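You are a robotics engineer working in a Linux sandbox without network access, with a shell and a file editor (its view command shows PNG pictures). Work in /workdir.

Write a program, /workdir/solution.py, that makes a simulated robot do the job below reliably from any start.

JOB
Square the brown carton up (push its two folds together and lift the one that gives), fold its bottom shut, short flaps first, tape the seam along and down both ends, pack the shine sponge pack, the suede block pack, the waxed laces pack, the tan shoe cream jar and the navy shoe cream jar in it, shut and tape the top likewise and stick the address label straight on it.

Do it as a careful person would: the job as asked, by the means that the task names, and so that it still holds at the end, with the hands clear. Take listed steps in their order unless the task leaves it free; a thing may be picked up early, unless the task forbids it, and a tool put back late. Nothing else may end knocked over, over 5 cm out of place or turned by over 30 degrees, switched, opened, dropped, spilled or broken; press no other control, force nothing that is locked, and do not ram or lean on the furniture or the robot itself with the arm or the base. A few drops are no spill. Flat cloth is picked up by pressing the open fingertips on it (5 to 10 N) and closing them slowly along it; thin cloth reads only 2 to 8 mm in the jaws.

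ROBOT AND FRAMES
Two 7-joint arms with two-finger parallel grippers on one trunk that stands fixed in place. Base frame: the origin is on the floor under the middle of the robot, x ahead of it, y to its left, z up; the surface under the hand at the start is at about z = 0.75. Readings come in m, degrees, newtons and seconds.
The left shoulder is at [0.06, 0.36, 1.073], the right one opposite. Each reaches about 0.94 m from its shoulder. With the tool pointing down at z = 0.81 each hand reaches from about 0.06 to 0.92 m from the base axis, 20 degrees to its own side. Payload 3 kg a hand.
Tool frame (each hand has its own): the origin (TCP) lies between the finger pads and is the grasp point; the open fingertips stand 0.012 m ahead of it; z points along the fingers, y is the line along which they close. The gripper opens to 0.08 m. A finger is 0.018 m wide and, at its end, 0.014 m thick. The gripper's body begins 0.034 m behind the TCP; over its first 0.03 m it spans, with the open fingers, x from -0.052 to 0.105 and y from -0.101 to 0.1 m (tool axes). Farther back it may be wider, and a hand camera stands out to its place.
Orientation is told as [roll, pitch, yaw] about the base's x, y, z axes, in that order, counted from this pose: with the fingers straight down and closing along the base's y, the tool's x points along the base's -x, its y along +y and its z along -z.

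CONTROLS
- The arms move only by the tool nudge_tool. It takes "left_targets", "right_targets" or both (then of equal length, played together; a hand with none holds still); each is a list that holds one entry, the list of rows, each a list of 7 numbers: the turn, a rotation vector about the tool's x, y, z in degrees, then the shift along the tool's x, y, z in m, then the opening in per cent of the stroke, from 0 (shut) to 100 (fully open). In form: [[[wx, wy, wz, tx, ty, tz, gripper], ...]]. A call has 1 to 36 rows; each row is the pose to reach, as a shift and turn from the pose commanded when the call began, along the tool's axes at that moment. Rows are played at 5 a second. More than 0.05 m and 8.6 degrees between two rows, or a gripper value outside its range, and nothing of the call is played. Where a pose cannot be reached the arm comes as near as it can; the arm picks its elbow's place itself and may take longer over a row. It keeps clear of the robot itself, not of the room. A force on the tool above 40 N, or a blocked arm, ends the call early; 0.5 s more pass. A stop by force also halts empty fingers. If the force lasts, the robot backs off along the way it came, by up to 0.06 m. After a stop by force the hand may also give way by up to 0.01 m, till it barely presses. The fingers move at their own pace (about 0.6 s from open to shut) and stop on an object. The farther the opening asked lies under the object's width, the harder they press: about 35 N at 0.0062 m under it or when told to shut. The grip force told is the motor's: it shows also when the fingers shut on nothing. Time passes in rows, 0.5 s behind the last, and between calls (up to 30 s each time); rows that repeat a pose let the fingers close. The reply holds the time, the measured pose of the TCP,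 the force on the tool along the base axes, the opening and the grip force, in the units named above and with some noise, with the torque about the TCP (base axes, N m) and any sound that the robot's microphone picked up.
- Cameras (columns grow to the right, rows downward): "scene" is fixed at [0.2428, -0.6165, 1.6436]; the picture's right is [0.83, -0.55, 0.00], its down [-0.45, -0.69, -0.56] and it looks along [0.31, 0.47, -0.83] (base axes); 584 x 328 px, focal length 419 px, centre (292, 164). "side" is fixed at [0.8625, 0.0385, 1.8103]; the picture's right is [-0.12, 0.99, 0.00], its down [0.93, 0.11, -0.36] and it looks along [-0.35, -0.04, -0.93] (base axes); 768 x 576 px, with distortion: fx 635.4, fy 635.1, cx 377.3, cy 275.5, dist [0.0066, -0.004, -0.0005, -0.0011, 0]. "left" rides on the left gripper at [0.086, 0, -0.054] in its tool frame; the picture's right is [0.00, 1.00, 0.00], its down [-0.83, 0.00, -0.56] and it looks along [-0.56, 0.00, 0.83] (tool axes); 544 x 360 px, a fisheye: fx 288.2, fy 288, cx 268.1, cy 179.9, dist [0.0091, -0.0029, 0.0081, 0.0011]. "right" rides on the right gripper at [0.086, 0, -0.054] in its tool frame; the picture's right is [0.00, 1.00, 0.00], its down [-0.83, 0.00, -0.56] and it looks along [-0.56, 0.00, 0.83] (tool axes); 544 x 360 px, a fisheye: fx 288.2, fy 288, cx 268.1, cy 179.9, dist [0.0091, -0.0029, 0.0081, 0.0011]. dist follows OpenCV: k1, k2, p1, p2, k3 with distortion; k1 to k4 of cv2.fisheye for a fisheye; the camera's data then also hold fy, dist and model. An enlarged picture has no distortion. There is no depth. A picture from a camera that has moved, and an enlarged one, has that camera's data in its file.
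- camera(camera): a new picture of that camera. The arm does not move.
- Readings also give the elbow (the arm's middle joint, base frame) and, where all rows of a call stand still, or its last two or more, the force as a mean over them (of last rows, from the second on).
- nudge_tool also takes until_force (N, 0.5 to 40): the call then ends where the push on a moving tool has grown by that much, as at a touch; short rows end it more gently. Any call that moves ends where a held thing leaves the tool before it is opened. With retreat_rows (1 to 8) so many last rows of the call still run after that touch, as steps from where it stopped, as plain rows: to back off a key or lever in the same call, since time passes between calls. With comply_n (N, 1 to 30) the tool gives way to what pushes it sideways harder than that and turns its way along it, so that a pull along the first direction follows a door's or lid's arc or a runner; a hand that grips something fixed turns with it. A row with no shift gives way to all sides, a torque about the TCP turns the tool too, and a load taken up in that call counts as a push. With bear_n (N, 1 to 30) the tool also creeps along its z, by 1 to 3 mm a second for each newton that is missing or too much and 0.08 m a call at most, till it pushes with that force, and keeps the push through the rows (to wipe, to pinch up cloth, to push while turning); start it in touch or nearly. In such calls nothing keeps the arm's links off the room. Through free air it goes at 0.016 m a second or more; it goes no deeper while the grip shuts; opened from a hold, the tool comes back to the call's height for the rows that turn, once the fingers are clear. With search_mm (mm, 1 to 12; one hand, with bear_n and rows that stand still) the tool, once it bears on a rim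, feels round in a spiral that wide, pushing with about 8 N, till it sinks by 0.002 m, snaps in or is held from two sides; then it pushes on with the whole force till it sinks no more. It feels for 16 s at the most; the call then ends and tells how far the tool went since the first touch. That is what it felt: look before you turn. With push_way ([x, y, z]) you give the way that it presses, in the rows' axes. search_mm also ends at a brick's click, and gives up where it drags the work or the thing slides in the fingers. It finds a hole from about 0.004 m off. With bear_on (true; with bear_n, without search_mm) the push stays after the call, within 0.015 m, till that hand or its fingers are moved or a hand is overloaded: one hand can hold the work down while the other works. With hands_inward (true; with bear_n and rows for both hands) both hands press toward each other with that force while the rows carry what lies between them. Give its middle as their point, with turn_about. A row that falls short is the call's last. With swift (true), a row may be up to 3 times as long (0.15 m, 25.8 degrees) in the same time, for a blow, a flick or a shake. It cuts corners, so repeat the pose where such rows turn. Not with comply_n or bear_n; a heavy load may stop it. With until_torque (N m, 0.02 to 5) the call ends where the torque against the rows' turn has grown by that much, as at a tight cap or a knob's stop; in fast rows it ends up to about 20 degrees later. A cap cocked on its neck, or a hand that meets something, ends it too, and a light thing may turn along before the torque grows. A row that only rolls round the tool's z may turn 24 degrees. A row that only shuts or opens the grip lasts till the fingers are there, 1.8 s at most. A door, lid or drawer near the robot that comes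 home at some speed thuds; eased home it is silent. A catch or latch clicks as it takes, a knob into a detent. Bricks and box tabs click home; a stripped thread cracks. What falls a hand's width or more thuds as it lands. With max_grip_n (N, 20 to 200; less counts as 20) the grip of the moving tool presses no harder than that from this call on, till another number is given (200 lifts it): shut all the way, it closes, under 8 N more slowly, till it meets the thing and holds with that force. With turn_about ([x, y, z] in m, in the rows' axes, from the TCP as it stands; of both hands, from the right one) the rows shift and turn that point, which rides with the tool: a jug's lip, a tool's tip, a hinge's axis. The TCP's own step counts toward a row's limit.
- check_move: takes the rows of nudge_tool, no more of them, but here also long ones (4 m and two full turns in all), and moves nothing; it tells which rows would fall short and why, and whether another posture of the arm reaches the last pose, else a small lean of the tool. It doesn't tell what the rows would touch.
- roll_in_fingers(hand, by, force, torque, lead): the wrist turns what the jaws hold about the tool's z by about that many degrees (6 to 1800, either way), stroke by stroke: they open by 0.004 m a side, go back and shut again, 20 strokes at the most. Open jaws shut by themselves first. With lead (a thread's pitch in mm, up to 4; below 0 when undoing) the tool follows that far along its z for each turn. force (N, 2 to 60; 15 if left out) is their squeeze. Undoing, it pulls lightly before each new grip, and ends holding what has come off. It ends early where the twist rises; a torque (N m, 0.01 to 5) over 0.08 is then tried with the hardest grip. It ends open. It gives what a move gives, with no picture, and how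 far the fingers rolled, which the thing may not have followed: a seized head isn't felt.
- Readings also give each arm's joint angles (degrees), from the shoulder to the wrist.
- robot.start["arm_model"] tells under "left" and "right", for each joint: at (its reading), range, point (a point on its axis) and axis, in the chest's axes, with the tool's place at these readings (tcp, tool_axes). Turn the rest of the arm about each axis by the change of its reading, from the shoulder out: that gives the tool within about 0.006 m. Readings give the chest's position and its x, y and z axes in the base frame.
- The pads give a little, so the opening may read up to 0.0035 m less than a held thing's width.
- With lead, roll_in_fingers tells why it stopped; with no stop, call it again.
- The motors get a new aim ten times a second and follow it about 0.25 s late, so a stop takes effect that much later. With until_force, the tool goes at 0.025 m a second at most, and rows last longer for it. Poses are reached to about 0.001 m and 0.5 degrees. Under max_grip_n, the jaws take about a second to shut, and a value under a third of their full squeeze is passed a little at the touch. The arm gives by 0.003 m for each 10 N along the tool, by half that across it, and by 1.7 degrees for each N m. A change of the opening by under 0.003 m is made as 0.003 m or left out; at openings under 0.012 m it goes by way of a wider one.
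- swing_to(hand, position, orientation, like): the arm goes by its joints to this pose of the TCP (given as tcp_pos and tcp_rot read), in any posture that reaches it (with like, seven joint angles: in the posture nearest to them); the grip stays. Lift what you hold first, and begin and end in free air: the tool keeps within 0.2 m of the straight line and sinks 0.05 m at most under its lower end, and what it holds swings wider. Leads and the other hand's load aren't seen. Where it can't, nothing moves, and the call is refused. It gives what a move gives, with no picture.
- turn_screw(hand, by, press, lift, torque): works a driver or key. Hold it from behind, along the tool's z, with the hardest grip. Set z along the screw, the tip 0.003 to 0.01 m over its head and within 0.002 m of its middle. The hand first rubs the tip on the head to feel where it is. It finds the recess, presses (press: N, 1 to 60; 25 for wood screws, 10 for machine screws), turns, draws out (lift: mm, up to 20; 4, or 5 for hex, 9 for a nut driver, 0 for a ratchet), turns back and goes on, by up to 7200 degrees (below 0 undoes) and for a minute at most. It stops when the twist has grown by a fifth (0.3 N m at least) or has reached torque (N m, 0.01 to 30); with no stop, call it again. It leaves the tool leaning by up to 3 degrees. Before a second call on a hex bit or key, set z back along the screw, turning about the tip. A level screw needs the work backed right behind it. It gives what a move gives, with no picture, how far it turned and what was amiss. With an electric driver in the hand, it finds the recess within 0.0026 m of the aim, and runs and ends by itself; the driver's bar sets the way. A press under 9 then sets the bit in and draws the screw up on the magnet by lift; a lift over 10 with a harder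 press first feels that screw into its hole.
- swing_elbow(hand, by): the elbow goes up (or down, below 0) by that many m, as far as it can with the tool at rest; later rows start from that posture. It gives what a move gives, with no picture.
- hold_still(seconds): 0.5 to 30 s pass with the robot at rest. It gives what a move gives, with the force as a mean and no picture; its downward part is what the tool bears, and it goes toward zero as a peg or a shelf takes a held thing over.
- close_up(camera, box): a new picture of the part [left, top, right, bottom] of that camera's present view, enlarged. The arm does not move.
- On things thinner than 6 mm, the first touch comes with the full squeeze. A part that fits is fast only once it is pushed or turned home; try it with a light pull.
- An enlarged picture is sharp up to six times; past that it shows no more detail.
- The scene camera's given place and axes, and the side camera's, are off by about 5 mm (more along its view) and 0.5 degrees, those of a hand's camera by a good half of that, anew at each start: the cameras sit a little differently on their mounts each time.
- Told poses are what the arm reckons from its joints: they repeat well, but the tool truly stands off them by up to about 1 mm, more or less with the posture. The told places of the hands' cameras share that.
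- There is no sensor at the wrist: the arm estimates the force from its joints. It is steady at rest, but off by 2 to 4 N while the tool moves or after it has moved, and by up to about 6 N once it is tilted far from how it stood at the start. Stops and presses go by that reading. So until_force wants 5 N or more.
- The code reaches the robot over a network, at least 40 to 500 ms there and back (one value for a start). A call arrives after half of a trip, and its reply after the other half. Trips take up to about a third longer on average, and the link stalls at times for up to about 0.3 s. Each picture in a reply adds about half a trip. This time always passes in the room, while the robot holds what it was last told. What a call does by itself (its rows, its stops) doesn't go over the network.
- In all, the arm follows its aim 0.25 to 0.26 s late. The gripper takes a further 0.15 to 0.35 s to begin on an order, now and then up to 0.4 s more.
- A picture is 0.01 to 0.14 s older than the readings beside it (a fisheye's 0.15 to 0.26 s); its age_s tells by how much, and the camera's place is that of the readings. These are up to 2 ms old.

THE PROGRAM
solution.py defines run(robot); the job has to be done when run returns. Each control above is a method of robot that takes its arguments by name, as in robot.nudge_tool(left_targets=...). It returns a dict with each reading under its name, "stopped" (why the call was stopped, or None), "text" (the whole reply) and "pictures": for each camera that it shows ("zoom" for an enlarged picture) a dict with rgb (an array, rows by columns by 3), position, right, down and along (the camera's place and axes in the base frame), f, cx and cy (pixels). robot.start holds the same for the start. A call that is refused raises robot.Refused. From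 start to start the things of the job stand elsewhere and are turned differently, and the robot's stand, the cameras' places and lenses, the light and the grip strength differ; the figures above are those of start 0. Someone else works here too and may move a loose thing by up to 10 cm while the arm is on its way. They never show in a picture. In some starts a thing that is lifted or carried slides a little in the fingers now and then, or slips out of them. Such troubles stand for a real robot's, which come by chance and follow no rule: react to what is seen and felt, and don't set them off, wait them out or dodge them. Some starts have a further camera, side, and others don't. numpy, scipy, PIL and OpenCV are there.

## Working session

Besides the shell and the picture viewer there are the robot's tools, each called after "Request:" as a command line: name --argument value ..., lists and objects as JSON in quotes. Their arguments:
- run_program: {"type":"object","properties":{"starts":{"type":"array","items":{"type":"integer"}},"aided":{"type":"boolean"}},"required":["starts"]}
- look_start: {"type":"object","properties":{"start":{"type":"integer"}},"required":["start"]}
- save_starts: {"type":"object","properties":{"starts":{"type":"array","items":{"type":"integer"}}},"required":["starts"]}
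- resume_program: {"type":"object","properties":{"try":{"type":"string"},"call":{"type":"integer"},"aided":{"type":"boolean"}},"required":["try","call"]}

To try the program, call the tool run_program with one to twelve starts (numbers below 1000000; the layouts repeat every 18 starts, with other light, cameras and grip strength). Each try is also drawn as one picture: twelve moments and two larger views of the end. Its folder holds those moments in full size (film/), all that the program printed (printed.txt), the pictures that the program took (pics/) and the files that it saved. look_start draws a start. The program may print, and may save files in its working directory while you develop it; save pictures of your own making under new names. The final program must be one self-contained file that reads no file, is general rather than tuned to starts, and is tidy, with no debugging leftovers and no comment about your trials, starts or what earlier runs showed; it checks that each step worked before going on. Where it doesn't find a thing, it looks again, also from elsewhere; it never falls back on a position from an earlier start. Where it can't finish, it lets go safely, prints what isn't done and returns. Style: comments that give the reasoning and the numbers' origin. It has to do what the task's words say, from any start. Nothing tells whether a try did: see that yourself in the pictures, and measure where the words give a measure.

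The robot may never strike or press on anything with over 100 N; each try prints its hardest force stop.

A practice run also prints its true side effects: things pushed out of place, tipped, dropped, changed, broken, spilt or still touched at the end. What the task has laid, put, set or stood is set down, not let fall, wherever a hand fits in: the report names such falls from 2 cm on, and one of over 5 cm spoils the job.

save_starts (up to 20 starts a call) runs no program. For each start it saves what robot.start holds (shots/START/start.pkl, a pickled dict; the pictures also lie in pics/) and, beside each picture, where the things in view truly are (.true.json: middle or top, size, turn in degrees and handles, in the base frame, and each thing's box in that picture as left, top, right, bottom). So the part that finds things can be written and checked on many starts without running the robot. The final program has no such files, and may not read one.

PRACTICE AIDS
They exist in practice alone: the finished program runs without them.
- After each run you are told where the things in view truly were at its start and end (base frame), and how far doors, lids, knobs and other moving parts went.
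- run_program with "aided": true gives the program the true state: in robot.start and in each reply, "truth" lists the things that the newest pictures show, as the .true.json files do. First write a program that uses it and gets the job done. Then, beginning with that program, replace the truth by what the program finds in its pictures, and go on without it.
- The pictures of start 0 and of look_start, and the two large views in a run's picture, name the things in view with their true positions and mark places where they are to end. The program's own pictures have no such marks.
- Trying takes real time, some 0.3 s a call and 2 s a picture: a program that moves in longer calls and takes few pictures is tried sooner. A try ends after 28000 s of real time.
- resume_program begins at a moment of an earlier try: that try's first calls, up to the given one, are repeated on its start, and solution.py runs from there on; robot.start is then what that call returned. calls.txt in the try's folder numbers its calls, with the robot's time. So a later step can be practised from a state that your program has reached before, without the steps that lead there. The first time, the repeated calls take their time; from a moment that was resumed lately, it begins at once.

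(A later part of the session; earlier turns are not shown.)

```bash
    rig.go(right=gun_pose(box, end + ROLLER - 0.011, -0.056, 54), step=0.004, hold=1)
    rig.go(right=[gun_pose(box, end + ROLLER + 0.02, -0.056, 54), gun_pose(box, end + ROLLER + 0.02, 0.04, 40)], step=0.02)
    rig.go(left=[(hold + Z * 0.04 + box.w * 0.02,), (hold + V(0, 0.12, 0.07),)])
    rig.park('left')
    rig.go(right=gun_pose(box, -0.03, 0.06, 5))
    rig.elbow('right', 86)


def tape(rig, eyes, gun, box):
    """Fetch the gun, tape the seam and lay the gun back where it was, whatever happens."""
    take_gun(rig, eyes, gun)
    p, R, at_rest = rig.p['right'], rig.R['right'], eyes.view('right')
    route = [(p + Z * 0.04, R), (at(p, 1.08), R), gun_pose(box, -HALF_U - 0.06, 0.03, -10)]
    try:
        rig.go(right=route[0], step=0.01)
        rig.go(right=route[1:], hold=1)
        rig.expect('right', HANDLE, 'the tape gun')
        slide, tip = gun_slip(eyes.view('right'), at_rest, p, R)
        if abs(slide) > 0.006 or abs(tip) > 4:      # 4 degrees take the tape 0.013 m off the seam
            raise Failed('the tape gun has slipped in the jaws')
        run_tape(rig, eyes, box)
    except Failed:
        rig.rise('left')
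        rig.park('left')
        rig.go(right=(rig.p['right'] + Z * 0.1,), step=0.02)
        raise
    finally:
        if rig.width('right') > HANDLE / 2:
            rig.go(right=route[:0:-1])
            rig.elbow('right', 70)
            rig.go(right=route[0])
            rig.go(right=(p + Z * 0.001,), step=0.005, hold=1, until_force=10)
            rig.go(right=[(None, None, 45)] * 3 + [(p + Z * 0.2,)])


# ---------------------------------------------------------------------------------------------
# The goods and the label
# ---------------------------------------------------------------------------------------------

def pack(rig, eyes, thing, camera_yaw, box, across, foot):
    """Take a pack or a jar by its top and set it down in the carton, `across` from its middle and
    with its foot at that height. The gripper's body nearly fills the carton: it enters with its jaws
    along the carton, and with its camera toward the wall that the thing is farther from."""
    length, width, height = thing.kind.size
    jar = length == width
    tilt, ahead, depth = (7, 0.003, 0.01) if jar else (0, 0.005, 0.016)     # depth: of the fingertips under its top

    def grip(c, toward, top):
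        return at(c + toward * ahead, top + TIP - depth), hand(leaning(toward, tilt), toward)

    p, R = grip(thing.c, heading(camera_yaw), thing.top)
    rig.swing('left', at(p, 1.02), R, 50)
    rig.go(left=(p + Z * 0.06, R, min(100, (width + 0.024) / PER_CENT)), hold=1)
    now = eyes.confirm(thing, 'left')
    p, R = grip(now.c, heading(camera_yaw + now.yaw - thing.yaw), thing.top)
    rig.reach('left', p, R)
    rig.go(left=(p, R, 0), hold=5, max_grip_n=20)
    rig.expect('left', width, thing.kind.name)
    # It comes down 0.006 m farther from the camera's wall than it is to stand, for the body's sake.
    toward = box.w if jar else -box.w
    q, turned = grip(box.c + box.w * across, toward, foot + height)
    entry = q - box.w * 0.006
    try:
        rig.go(left=(p + Z * 0.05,), step=0.015)
        rig.go(left=[(at(p, 1.02),), (at(entry, 1.02), turned)])
        rig.expect('left', width, thing.kind.name)
        eyes.confirm(box, 'left')
        rig.go(left=(entry + Z * 0.05,), step=0.02)
    except Failed:
        if rig.width('left') > width / 2:       # back to where it stood
            rig.go(left=[(at(rig.p['left'], 1.02),), (at(p, 1.02), R), (p + Z * 0.04,)])
            rig.go(left=(p,), step=0.005, until_force=8)
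            rig.release()
        raise
    rig.go(left=[(entry + Z * 0.011,), (q + Z * 0.003,), (q,)], step=0.004, hold=1, until_force=10)
    rig.go(left=[(None, None, (width + 0.012) / PER_CENT)] * 4 + [(q + Z * 0.05,)], step=0.015)
    rig.go(left=(at(q, 1.02), None, 100), hold=1, max_grip_n=200)


def label_hand(ahead, pitch):
    """One pad over the other, on a plane that slopes down along `ahead` by `pitch`."""
    return hand(ahead * cosd(pitch) - Z * sind(pitch), np.cross(ahead, Z))


def take_label(rig, eyes, label):
    """The label's near end sticks out of the feeder. Pinch 0.018 m of it and peel it off upward."""
    def pinch():
        R = label_hand(label.w, 40)         # any flatter, and the gripper's body would touch the board
        return at(label.c - label.w * (LABEL_SIZE[0] / 2 - 0.018), LABEL_Z) - R[:, 2] * TIP, R

    over = pinch()[0] + label.w * 0.05 + Z * 0.17, label_hand(label.w, 52)
    rig.swing('right', *over, 70)
    label = eyes.confirm(label, 'right')
    p, R = pinch()
    rig.go(right=[(p - label.w * 0.03 + Z * 0.05, R, 35), (p - label.w * 0.025,)])
    rig.go(right=(p,), step=0.01)
    p = p + Z * 0.013                       # the lower finger bends the end up into the jaws' slope
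    rig.go(right=(p, R, 18), step=0.004)
    rig.go(right=(p, R, 0), hold=4)
    rig.go(right=(p + Z * 0.06,), step=0.005)
    rig.go(right=(over[0] + Z * 0.013, over[1]), step=0.02, hold=1)
    if Finder([eyes.view('right')], 'white', label.kind.shape).quality(label.pose) > 0.3:
        raise Failed('the label is still on the feeder')


def lay_label(rig, eyes, box, middle):
    """The label hangs from the jaws. Let its free end catch on the lid, draw the rest down after it
    along the carton, which keeps it straight, and slip the lower finger out from under it."""
    ahead = -box.u

    def pose(back, up, pitch):
        """Of the fingertips from where the free end is to lie."""
        R = label_hand(ahead, pitch)
        return at(middle + ahead * (0.06 - back), box.top + up) - R[:, 2] * TIP, R

    rig.swing('right', *pose(0.065, 0.2, 45), 55)
    rig.go(right=pose(0.065, 0.1, 40), step=0.025, turn=5, hold=1)
    eyes.confirm(box, 'right')
    rig.go(right=[pose(0.068, 0.072, 40), pose(0.078, 0.05, 44), pose(0.086, 0.032, 54), pose(0.09, 0.02, 64)], step=0.004)
    rig.go(right=(None, None, 20), hold=4)
    rig.go(right=(rig.p['right'] - ahead * 0.025 + Z * 0.004,), step=0.004)
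    rig.go(right=(rig.p['right'] + Z * 0.06,), step=0.01)


def press_label(rig, label, box):
    """Press it on in the middle and at both ends; 0.003 m of overtravel give about 12 N."""
    R = hand(-Z, -box.u)
    rig.swing('right', at(label.c, box.top + 0.15), R, 50)
    for along in (0, 0.038, -0.038):
        p = at(label.c + box.u * along, box.top + TIP)
        rig.go(right=(p + Z * 0.012, R, 25), step=0.03)
        rig.go(right=(p - Z * 0.003,), step=0.004, hold=3)
        rig.go(right=(p + Z * 0.012,), step=0.01)
    rig.go(right=(p + Z * 0.12,))
E
cat > src/d_job.py <<'E'


# ---------------------------------------------------------------------------------------------
# The job
# ---------------------------------------------------------------------------------------------

WORK_YAW = 50       # turned so, the seam runs where the right arm can lead the gun all along it
FLOOR = TABLE + CARD
# Four viewpoints round the board on each side, as (ahead of the flat, out from it, azimuth, angle, distance).
SURVEY = ((0.0, 0.33, -130, 22, 0.42), (0.03, 0.36, 180, 30, 0.34), (-0.02, 0.3, 180, 2, 0.42), (0.04, 0.26, 90, 28, 0.4))


class Job:
    """The steps, each with its check. self.box is the carton as last seen; its `rest` holds its
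    skew and, once it stands, the angles of the near, far, right and left flap."""

    def __init__(self, robot):
        self.rig = Rig(robot)
        self.eyes = Eyes(self.rig)
        self.faults = (Failed, robot.Refused)

    def steps(self):
        return [('find the things', self.survey),
                ('open the flat carton', self.open_carton),
                ('stand it up', self.stand_carton),
                ('square it', self.square_carton),
                ('fold its bottom shut', self.shut),
                ('tape its bottom', self.tape_seam),
                ('turn it over', self.turn_carton),
                ('pack the goods', self.pack_goods),
                ('fold its top shut', self.shut),
                ('tape its top', self.tape_seam),
                ('stick the label on', self.stick_label)]

    def let_go(self):
        self.rig.release()
        for h in HANDS:
            self.rig.rise(h)

    def achieve(self, done, act, look, tries=4):
        """Act and look again till it is done. A thing that was moved meanwhile is just sought anew."""
        why = 'it did not take'
        for _ in range(tries):
            if done():
                return
            try:
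                act()
            except Moved as moved:
                why = moved
                for h in HANDS:
                    self.rig.rise(h)
            except self.faults as fault:
                why = fault
                self.let_go()
            look()
        if not done():
            raise Failed(why)

    def see_box(self, kind=None, c=None, yaw=None, rest=None):
        """Look for the carton, both as it should be now and as it was."""
        was = self.box
        should = np.r_[(was.c if c is None else c)[:2], was.yaw if yaw is None else yaw, was.rest if rest is None else rest]
        guesses = [(kind or was.kind, should)]
        if kind or c is not None or was.kind is LYING:
            guesses.append((was.kind, was.pose))
        self.box = self.eyes.find(*guesses)

    def box_at(self, c, yaw):
        return norm(self.box.c - c) < 0.02 and abs(self.box.yaw - yaw) < 6

    # The places -----------------------------------------------------------------------------

    def survey(self):
        rig, eyes = self.rig, self.eyes
        for h in HANDS[::-1]:
            rig.park(h)
        # The flat lies somewhere in front of the robot, with a board on each side of it.
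        flat = eyes.find((LYING, V(0.62, 0.04, 0, 2)), reach=0.25)
        middle, boards, views = at(flat.c - flat.u * 0.085, TABLE), {}, {}
        for h in HANDS:
            s, lens, kind = SIDE[h], eyes.lenses[h], BOARDS[h]
            views[h] = [eyes.look(middle + X * ahead, [(h, s * out, s * azimuth, down, far)])[0]
                        for ahead, out, azimuth, down, far in SURVEY]
            guess = V(middle[0], middle[1] + s * 0.36, 0, 1)
            board = fit(kind, views[h], guess, 0.15) or eyes.find((kind, guess), reach=0.15)
            pictures = [view.picture for view in views[h] + flat.finder.views if view.lens is lens]
            lens.match(pictures, board.c[0] - kind.size[0] / 2 - 0.03)
            # A board that seems too large tells how much nearer the camera is than it is said to be.
            for _ in range(2):
                far = np.mean([norm(view.origin - at(board.c, BOARD_TOP)) for view in views[h]])
                lens.calibrate(lens.mount[5] + (board.rest[0] - 1) * far)
                views[h] = [view.anew() for view in views[h]]
                board = fit(kind, views[h], board.pose, 0)
            boards[h] = board

        def on_board(kind, h):
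            guess = boards[h].pose[:3]
            return fit(kind, views[h], guess, 0.13) or eyes.find((kind, guess))

        rig.park('right')
        self.goods = [on_board(kind, 'left') for kind in GOODS]
        rig.park('left')
        self.gun, self.label = on_board(GUN, 'right'), on_board(LABEL_FED, 'right')
        self.plan(boards)
        self.box = eyes.find((LYING, flat.pose))

    def plan(self, boards):
        """The carton has the lane between the boards, which is little wider than the flat."""
        def edge(h, x):
            board = boards[h]
            point = board.c - SIDE[h] * board.u * board.kind.size[1] / 2
            return point[1] + (x - point[0]) * board.w[1] / board.w[0]

        near = {h: boards[h].c[0] - boards[h].kind.size[0] / 2 for h in HANDS}
        # The flat is opened so near that the right hand's body (0.1 m) stays short of the tape roll.
        x = near['right'] + 0.046
        left, right = edge('left', x), max(edge('right', x + dx) for dx in (-0.035, 0.135))
        # The left fingertips need 0.034 m of table beside the fold; the right ones can stay over the board.
        self.flat_place = V(x, right + max(0.003, (left - right - FLAT_LEN - 0.034) / 2) + FLAT_LEN - 0.12, 0)
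        # Standing, it stays on the table (whose edge is some 0.045 m short of the boards) but near
        # enough for the wrists, and between the tape roll and the goods.
        x = max(0.58, min(near.values()) + 0.075)
        self.lane = V(x, (left + right) / 2, 0)
        self.work_place = V(x, min(max(-0.045, right + 0.195), left - 0.16), 0)
        # Turning over and packing need room for the left hand's body on the side of the goods.
        self.fill_place = V(x, min(left - 0.21, self.lane[1] + 0.02), 0)

    # The carton -----------------------------------------------------------------------------

    def open_carton(self):
        def placed():
            return norm(self.box.c - self.flat_place) < 0.012 and abs(self.box.yaw) < 2.5

        def act():
            if self.box.rest[0] < 12:
                self.achieve(placed, lambda: slide_flat(self.rig, self.eyes, self.box, self.flat_place),
                             lambda: self.see_box(c=self.flat_place, yaw=0))
            open_flat(self.rig, self.eyes, self.box, x_end())

        def x_end():
            """The level hand that stands it up needs room between the tube and its own shoulder."""
            return max(self.flat_place[0], 0.6 + 0.055 * ramp(-self.lane[1], 0, 0.12))

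        # It springs back to about 45 degrees, and has then come 0.12 m to the right.
        self.achieve(lambda: self.box.rest[0] > 32, act,
                     lambda: self.see_box(c=V(x_end(), self.flat_place[1] - 0.12), rest=[45]))

    def stand_carton(self):
        # The pinch is 0.065 m from the middle of the hanging tube.
        self.achieve(lambda: self.box.kind is UPTURNED,
                     lambda: stand_up(self.rig, self.eyes, self.box, self.lane + X * 0.065),
                     lambda: self.see_box(UPTURNED, self.lane, 0, (55, 0, 0, 0, 0)))

    def square_carton(self):
        def square():
            return abs(self.box.rest[0] - 90) < 5

        def act():
            carry_open(self.rig, self.eyes, self.box, self.work_place, WORK_YAW, None if square() else self.lane)

        self.achieve(lambda: square() and self.box_at(self.work_place, WORK_YAW), act,
                     lambda: self.see_box(c=self.work_place, yaw=WORK_YAW, rest=np.r_[90, self.box.rest[1:]]))

    def shut(self):
        self.square_carton()
        self.achieve(lambda: min(self.box.rest[3:]) > 40, lambda: fold_short(self.rig, self.eyes, self.box),
                     lambda: self.see_box(rest=np.r_[self.box.rest[:3], 88, 88]))
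        self.achieve(lambda: min(self.box.rest[1:3]) > 38, lambda: fold_long(self.rig, self.eyes, self.box),
                     lambda: self.see_box(rest=(90, 52, 52, 88, 88)))

    def see_gun(self):
        self.rig.park('left')
        self.gun = self.eyes.find((GUN, self.gun.pose))

    def tape_seam(self):
        rig, eyes = self.rig, self.eyes

        def crowded():
            """The gripper's body reaches 0.1 m to each side and the feeder 0.06 m from the label."""
            return 0.168 - (self.gun.c - self.label.c) @ self.label.u

        def act():
            self.see_gun()
            self.achieve(lambda: abs(crowded()) < 0.006, lambda: shift_gun(rig, eyes, self.gun, crowded()), self.see_gun)
            tape(rig, eyes, self.gun, self.box)

        def look():
            """The usual views show the seam and the left end; the right end needs one more."""
            nonlocal taped
            self.see_box(rest=(90, 90, 90, 90, 90))
            box = self.box
            end = eyes.look(at(box.c - box.u * 0.1, box.top - 0.02), [('right', 0, box.yaw - 115, 48, 0.27)])
            taped = min(box.rest[1:3]) > 70 and tape_shows(box, box.finder.views + end, (-1, 1))

        taped = False
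        self.achieve(lambda: taped, act, look)

    def turn_carton(self):
        def look():
            """Both ways up it has much the same outline, so the tape on top tells."""
            upturned = self.box
            self.see_box(UPRIGHT, rest=(90, 0, 0, 0, 0))
            views = self.box.finder.views
            upturned = fit(UPTURNED, views, np.r_[self.box.pose[:3], upturned.rest], 0)
            self.box = upturned if tape_shows(upturned, views, ()) else fit(UPRIGHT, views, np.r_[self.box.pose[:4], 0, 0, 0, 0], 0)

        def act():
            self.achieve(lambda: self.box_at(self.fill_place, 0),
                         lambda: carry_shut(self.rig, self.eyes, self.box, self.fill_place),
                         lambda: self.see_box(c=self.fill_place, yaw=0))
            turn_over(self.rig, self.eyes, self.box)

        self.achieve(lambda: self.box.kind is UPRIGHT, act, look)

    # The goods and the label ----------------------------------------------------------------

    def pack_goods(self):
        rig, eyes = self.rig, self.eyes
        self.achieve(lambda: self.box.rest[1] < -30, lambda: splay_near_flap(rig, eyes, self.box),
                     lambda: self.see_box(rest=(90, -45, 0, 0, 0)))
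        # The hand only fits over the carton's middle line, so the goods make two piles there: the
        # packs, largest first, by the far wall and the jars by the near one. Both end under the lid.
        piles = {0.032: FLOOR, -0.047: FLOOR}
        while self.goods:
            length, width, height = self.goods[0].kind.size
            across = -0.047 if length == width else 0.032
            self.pack_next(across, piles[across])
            piles[across] += height
            self.goods.pop(0)
        self.see_box()

    def pack_next(self, across, foot):
        rig, eyes, kind = self.rig, self.eyes, self.goods[0].kind
        jar, packed = kind.most is not None, False

        def act():
            nonlocal packed
            rig.park('right')
            thing = self.goods[0] = eyes.find((kind, self.goods[0].pose))
            # The camera's side of the hand: from these, the wrist turns to the carton within its range.
            camera_yaw = 90 if jar else wrap(thing.yaw + 135, 180) - 135
            # Over the near pile, the gripper's back meets the carton's rim 0.017 m above the floor.
            pack(rig, eyes, thing, camera_yaw, self.box, across, max(foot, FLOOR + 0.017 * jar))
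            place = self.box.c + self.box.w * across
            inside = fit(good(kind.name, kind.colour, kind.size, foot), [eyes.view('left')], np.r_[place[:2], self.box.yaw], 0.05)
            packed = inside.quality > 0.1       # it is dark in there

        self.achieve(lambda: packed, act, lambda: packed or self.see_box())

    def stick_label(self):
        rig, eyes = self.rig, self.eyes
        stage = 'fed'

        def act():
            nonlocal stage
            rig.park('left')
            if stage == 'fed':
                self.label = eyes.find((LABEL_FED, self.label.pose))
                take_label(rig, eyes, self.label)
                stage = 'held'
            # In the middle of the near flap, as the leaflet shows it.
            lay_label(rig, eyes, self.box, self.box.c - self.box.w * 0.04)
            stage = 'laid'

        self.achieve(lambda: stage == 'laid', act, self.see_box)
        box = self.box
        guess = np.r_[(box.c - box.w * 0.04)[:2], box.yaw + 90]
        label = fit(LABEL_LAID, box.finder.views, guess, 0.06) or eyes.find((LABEL_LAID, guess))
        rig.park('left')
        press_label(rig, label, box)
        self.see_box()
        label = fit(LABEL_LAID, self.box.finder.views, label.pose, 0.03)
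        if not label or abs(wrap(label.yaw - self.box.yaw, 90)) > 5:
            raise Failed('the label does not lie straight on the lid')


def run(robot):
    job = Job(robot)
    steps = job.steps()
    try:
        while steps:
            steps[0][1]()
            steps.pop(0)
    except job.faults as why:
        print(f'Stopped, as {why}. Not done: {", ".join(what for what, _ in steps)}.')
    try:
        if steps:
            job.let_go()
        for h in HANDS:
            job.rig.park(h)
    except job.faults as why:
        print(f'The hands are not parked, as {why}.')
E
cat src/a_core.py src/b_see.py src/c_moves.py src/d_job.py > tmp/final.py; python3 -m py_compile tmp/final.py; wc tmp/final.py; python3 -m pyflakes tmp/final.py 2>&1 | head
```

```text
 1551 10616 77610 tmp/final.py
python3.13: No module named pyflakes
```

```bash
cd /workdir; ls; ls src dev dev/old; wc -l src/*.py dev/*.py; cat src/a_core.py
```

```text
__pycache__
dev
log.txt
pics
runs
shots
solution.py
src
start0
tmp
dev:
ak.py
b.sh
base.py
cam.py
dry.py
e1.py
e10.py
e11.py
e12.py
e13.py
e14.py
e15.py
e16.py
e17.py
e18.py
e19.py
e2.py
e20.py
e21.py
e22.py
e23.py
e24.py
e25.py
e26.py
e27.py
e28.py
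e3.py
e4.py
e5.py
e6.py
e7.py
e8.py
e9.py
gun.py
job.py
kin.py
last.sh
logs.sh
mont.py
old
see.py
sweep.py
t_truth.py
views.py

dev/old:
a_core.py
b_see.py
c_job.py
dbg.py
m1.py
m2.py
m3.py
m4.py
t_truth.py

src:
a_core.py
b_see.py
c_moves.py
d_job.py
   302 src/a_core.py
   451 src/b_see.py
   506 src/c_moves.py
   292 src/d_job.py
    44 dev/ak.py
   155 dev/base.py
    47 dev/cam.py
   156 dev/dry.py
    19 dev/e1.py
    24 dev/e10.py
    21 dev/e11.py
    11 dev/e12.py
     7 dev/e13.py
     3 dev/e14.py
     4 dev/e15.py
     4 dev/e16.py
     2 dev/e17.py
    14 dev/e18.py
    10 dev/e19.py
    24 dev/e2.py
     3 dev/e20.py
    14 dev/e21.py
    18 dev/e22.py
    17 dev/e23.py
    16 dev/e24.py
    10 dev/e25.py
    13 dev/e26.py
    19 dev/e27.py
    23 dev/e28.py
    15 dev/e3.py
    35 dev/e4.py
    11 dev/e5.py
    17 dev/e6.py
    22 dev/e7.py
    28 dev/e8.py
    13 dev/e9.py
    10 dev/gun.py
   155 dev/job.py
    53 dev/kin.py
    14 dev/mont.py
    61 dev/see.py
    29 dev/sweep.py
    29 dev/t_truth.py
    24 dev/views.py
  2745 total
"""Make up a carton, pack the order in it, tape it shut and label it.

The flat carton is opened on its side, stood on its head, squared, shut and taped. Then it is turned
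over, packed, shut, taped and labelled. All things are found with the two hand cameras. The robot
looks before each step, once more from just above the work, and again afterwards; a step that did
not take is repeated from what is seen then.
"""
import itertools
import math
from functools import partial
from typing import NamedTuple

import cv2
import numpy as np
from scipy import optimize
from scipy.spatial.transform import Rotation


# ---------------------------------------------------------------------------------------------
# Small geometry helpers (metres and degrees, base frame)
# ---------------------------------------------------------------------------------------------

def V(*values):
    return np.array(values, float)


X, Y, Z = np.eye(3)
DOWN = np.diag([-1.0, 1.0, -1.0])       # tool axes at roll = pitch = yaw = 0


def sind(a):
    return math.sin(math.radians(a))


def cosd(a):
    return math.cos(math.radians(a))


def norm(v):
    return float(np.linalg.norm(v))


def unit(v):
    return np.asarray(v, float) / np.linalg.norm(v)


def ramp(v, lo, hi):
    """0 below lo, 1 above hi, linear between."""
    return min(1.0, max(0.0, (v - lo) / (hi - lo)))


def wrap(a, period=360.0):
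    return (a + period / 2) % period - period / 2


def heading(yaw):
    return V(cosd(yaw), sind(yaw), 0)


def at(p, z):
    """The point above or below p at height z."""
    return V(p[0], p[1], z)


def rot(axis, deg):
    return Rotation.from_rotvec(unit(axis) * math.radians(deg)).as_matrix()


def angle_between(A, B):
    return math.degrees(Rotation.from_matrix(A.T @ B).magnitude())


def hand(fingers, camera):
    """Tool axes with the fingers along `fingers` and the camera's side (tool x) toward `camera`."""
    z = unit(fingers)
    x = unit(camera - z * (camera @ z))
    return np.column_stack([x, np.cross(z, x), z])


def leaning(toward, deg):
    """Direction of the fingers when the wrist leans by deg from upright toward `toward`."""
    return -toward * sind(deg) - Z * cosd(deg)


# ---------------------------------------------------------------------------------------------
# The arms
# ---------------------------------------------------------------------------------------------

HANDS = ('left', 'right')
SIDE = {'left': 1, 'right': -1}
SHOULDER = {h: V(0.06, 0.36 * SIDE[h], 1.073) for h in HANDS}
# Link vectors as they follow from robot.start['arm_model']; the left arm reads joints 1, 3, 5, 7 mirrored.
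UPPER_ARM, FOREARM, WRIST_TO_TCP = V(0.0825, 0, 0.316), V(-0.0825, 0, 0.384), V(-0.088, 0, 0.2071)
JOINT_SIGN = {'left': V(-1, 1, -1, 1, -1, 1, -1), 'right': np.ones(7)}
JOINT_RANGE = V((-164, 164), (-99, 99), (-164, 164), (6, 174), (-164, 164), (-33, 179), (-209, 119))
TIP = 0.012             # fingertips ahead of the TCP
FINGER_HALF = 0.009     # half a finger's width (tool x)
FINGER_THICK = 0.014    # a finger's thickness at its end (tool y)
PER_CENT = 0.0008       # of the gripper's stroke
PARK = {h: V(0.55, 0.42 * SIDE[h], 1.13) for h in HANDS}    # out to its side, over everything


def Ry(a):
    return V((math.cos(a), 0, math.sin(a)), (0, 1, 0), (-math.sin(a), 0, math.cos(a)))


def Rz(a):
    return V((math.cos(a), -math.sin(a), 0), (math.sin(a), math.cos(a), 0), (0, 0, 1))


def postures(h, p, R, swivel):
    """The joint angles that reach a pose with the elbow at this swivel (0 is elbow up, 90 is out
    to its side). For each angle of joint 7 the wrist and the elbow follow in closed form; the
    angles sought are those at which the axes of joints 5 and 6 come out square to each other."""
    a, b = norm(UPPER_ARM), norm(FOREARM)
    bend = [math.atan2(v[0], v[2]) for v in (UPPER_ARM, FOREARM)]

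    def links(q7):
        R6 = R @ Rz(-q7)
        reach = p - R6 @ WRIST_TO_TCP - SHOULDER[h]
        far = norm(reach)
        if not 0.15 < far < a + b - 0.002:
            return None
        along = reach / far
        up = unit(Z - along * along[2])
        out = up * cosd(swivel) - SIDE[h] * np.cross(along, up) * sind(swivel)
        rise = math.acos((a * a + far * far - b * b) / (2 * a * far))
        upper, axis = along * math.cos(rise) + out * math.sin(rise), np.cross(out, along)
        R3 = np.column_stack([np.cross(axis, upper), axis, upper]) @ Ry(-bend[0])
        q4 = math.acos((far * far - a * a - b * b) / (2 * a * b)) + bend[0] - bend[1]
        return R3, q4, (R3 @ Ry(q4)).T @ R6

    grid = np.radians(np.arange(-210.0, 211.0, 4.0))
    skew = [found and found[2][2, 1] for found in map(links, grid)]
    for i in range(len(grid) - 1):
        if skew[i] is None or skew[i + 1] is None or skew[i] * skew[i + 1] > 0:
            continue
        q7 = grid[i] + (grid[i + 1] - grid[i]) * skew[i] / (skew[i] - skew[i + 1])
        R3, q4, W = links(q7)
        for s in (1, -1):
            q = [math.atan2(s * R3[1, 2], s * R3[0, 2]), s * math.acos(np.clip(R3[2, 2], -1, 1)),
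                 math.atan2(s * R3[2, 1], -s * R3[2, 0]), q4, math.atan2(-W[0, 1], W[1, 1]),
                 math.atan2(-W[2, 0], W[2, 2]), q7]
            q = np.degrees(q) * JOINT_SIGN[h]
            if np.all(q > JOINT_RANGE[:, 0] + 4) and np.all(q < JOINT_RANGE[:, 1] - 4) and abs(q[0]) < 140:
                yield q


class Failed(Exception):
    """A step did not work; the text says why."""


class Moved(Failed):
    """A thing is no longer where it was seen."""


class Rig:
    """Keeps the pose last commanded for each hand and turns base-frame poses into rows."""

    def __init__(self, robot):
        self.robot = robot
        self.last = robot.start
        self.p, self.R, self.g = {}, {}, {}
        for h in HANDS:
            self.sync(h)
            self.g[h] = min(100.0, self.width(h) / PER_CENT)

    def pos(self, h):
        return V(*self.last[h + '_tcp_pos'])

    def axes(self, h):
        return Rotation.from_euler('xyz', self.last[h + '_tcp_rot'], degrees=True).as_matrix() @ DOWN

    def force(self, h):
        return V(*self.last[h + '_ft_force'])

    def torque(self, h):
        return V(*self.last[h + '_torque'])

    def width(self, h):
        return self.last[h + '_grip_width']

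    def sync(self, h):
        self.p[h], self.R[h] = self.pos(h), self.axes(h)

    def wait(self, seconds):
        self.last = self.robot.hold_still(seconds=seconds)

    def play(self, paths, **options):
        """One nudge_tool call. Returns why it stopped, which only a guarded move may."""
        rows = {h + '_targets': [[[float(v) for v in np.r_[
            np.degrees(Rotation.from_matrix(self.R[h].T @ R).as_rotvec()), self.R[h].T @ (p - self.p[h]), g]]
            for p, R, g in path]] for h, path in paths.items()}
        self.last = self.robot.nudge_tool(**rows, **options)
        stopped = self.last['stopped']
        short = False
        for h, path in paths.items():
            self.p[h], self.R[h], self.g[h] = path[-1]
            # A loaded arm gives way (0.003 m per 10 N, 1.7 degrees per N m); more than that is a miss.
            miss = norm(self.pos(h) - self.p[h]) - 0.0004 * norm(self.force(h))
            turn_miss = angle_between(self.axes(h), self.R[h]) - 2 * norm(self.torque(h))
            if stopped or 'bear_n' in options:
                self.sync(h)
            elif miss > 0.005 or turn_miss > 3:
                self.sync(h)
                short = short or miss > 0.015 or turn_miss > 6
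        if short or (stopped and 'until_force' not in options):
            raise Failed(f'a move did not get through ({stopped or "it fell short"})')
        return stopped

    def go(self, left=None, right=None, step=0.04, turn=7.0, hold=0, **options):
        """Move one hand or both in step through waypoints (position, axes, opening); None keeps a
        part. step and turn are the most that one row (0.2 s) may do; hold repeats the last row."""
        ways = {h: w if isinstance(w, list) else [w] for h, w in zip(HANDS, (left, right)) if w is not None}
        now = {h: (self.p[h], self.R[h], self.g[h]) for h in ways}
        paths = {h: [] for h in ways}
        for i in range(max(len(w) for w in ways.values())):
            goal, spin, count = {}, {}, 1
            for h, way in ways.items():
                given = tuple(way[min(i, len(way) - 1)]) + (None, None)
                goal[h] = tuple(old if new is None else new for old, new in zip(now[h], given))
                spin[h] = Rotation.from_matrix(now[h][1].T @ goal[h][1]).as_rotvec()
                count = max(count, math.ceil(norm(goal[h][0] - now[h][0]) / step - 1e-6),
                            math.ceil(math.degrees(norm(spin[h])) / turn - 1e-6))
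            for h in ways:
                for k in np.arange(1, count + 1) / count:
                    paths[h].append((now[h][0] + (goal[h][0] - now[h][0]) * k,
                                     now[h][1] @ Rotation.from_rotvec(spin[h] * k).as_matrix(), goal[h][2]))
            now = goal
        for path in paths.values():
            path += path[-1:] * hold
        for first in range(0, len(path), 36):
            stopped = self.play({h: rows[first:first + 36] for h, rows in paths.items()}, **options)
            if stopped:
                return stopped
        return None

    def follow(self, steps, **options):
        """As go, through a list of {hand: waypoint}."""
        return self.go(**{h: [step[h] for step in steps] for h in steps[0]}, **options)

    def swing(self, h, p, R, swivel, detour=True):
        """Go by the joints, in free air, into the posture with this swivel and the wrist bent the
        usual way: the moves that follow then stay clear of the joints' ends and of a straight wrist."""
        found = [(abs(off) + 2 * max(0, 15 - q[5]) + max(0, 10 - q[1]), q)
                 for off in (0, -8, 8, -16, 16, -30, 30, -45) for q in postures(h, p, R, swivel + off)]
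        if not found:
            raise Failed('a pose is out of reach')
        like = min(found, key=lambda f: f[0])[1]
        rpy = Rotation.from_matrix(R @ DOWN.T).as_euler('xyz', degrees=True)
        try:
            self.last = self.robot.swing_to(hand=h, position=p.tolist(), orientation=rpy.tolist(), like=like.tolist())
        except self.robot.Refused as why:
            if not detour:
                raise Failed(f'a swing was refused ({why})') from why
            self.swing(h, PARK[h] + Z * 0.1, DOWN, 50, False)
            return self.swing(h, p, R, swivel, False)
        self.p[h], self.R[h] = p, R
        if self.last['stopped'] or norm(self.pos(h) - p) > 0.01:
            self.sync(h)
            raise Failed('a swing did not get through')

    def elbow(self, h, joint2):
        """With the tool at rest, raise or lower the elbow till joint 2 reads about this (90 is level)."""
        by = UPPER_ARM[2] * (cosd(joint2) - cosd(abs(self.last[h + '_joint angles'][1])))
        if abs(by) > 0.012:
            self.last = self.robot.swing_elbow(hand=h, by=by)

    def swing_both(self, poses, swivel):
        for h in HANDS:
            self.swing(h, *poses[h][:2], swivel)

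    def park(self, h):
        if norm(self.p[h] - PARK[h]) > 0.01:
            self.swing(h, PARK[h], DOWN, 55)

    def reach(self, h, p, R=None):
        """The last bit of the way to a thing, guarded. 10 N is well over the force reading's error."""
        if self.go(**{h: (p, R)}, step=0.01, until_force=10):
            raise Failed('the fingers met something on their way')

    def holds(self, h, width):
        """The pads give by up to 0.0035 m, but shut on nothing the jaws read under 0.001."""
        return max(0.0015, width - 0.005) < self.width(h) < width + 0.004

    def expect(self, h, width, what):
        if not self.holds(h, width):
            raise Failed(f'{what} is not in the jaws')

    def set_down(self, *hands):
        """Lower whatever hangs in these hands till it stands."""
        drop = min(self.p[h][2] for h in hands) - TABLE - 0.04
        self.go(**{h: (self.p[h] - Z * drop,) for h in hands}, step=0.005, until_force=8)

    def release(self):
        self.go(**{h: (None, None, min(100, (self.width(h) + 0.02) / PER_CENT)) for h in HANDS}, hold=3)

    def rise(self, h):
        """Back out along the fingers, then up over the highest flap."""
        back = self.p[h] - self.R[h][:, 2] * 0.05
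        if self.p[h][2] < 1.08:
            self.go(**{h: [(back,), (at(back, max(back[2], 1.08)),)]}, step=0.02)
```

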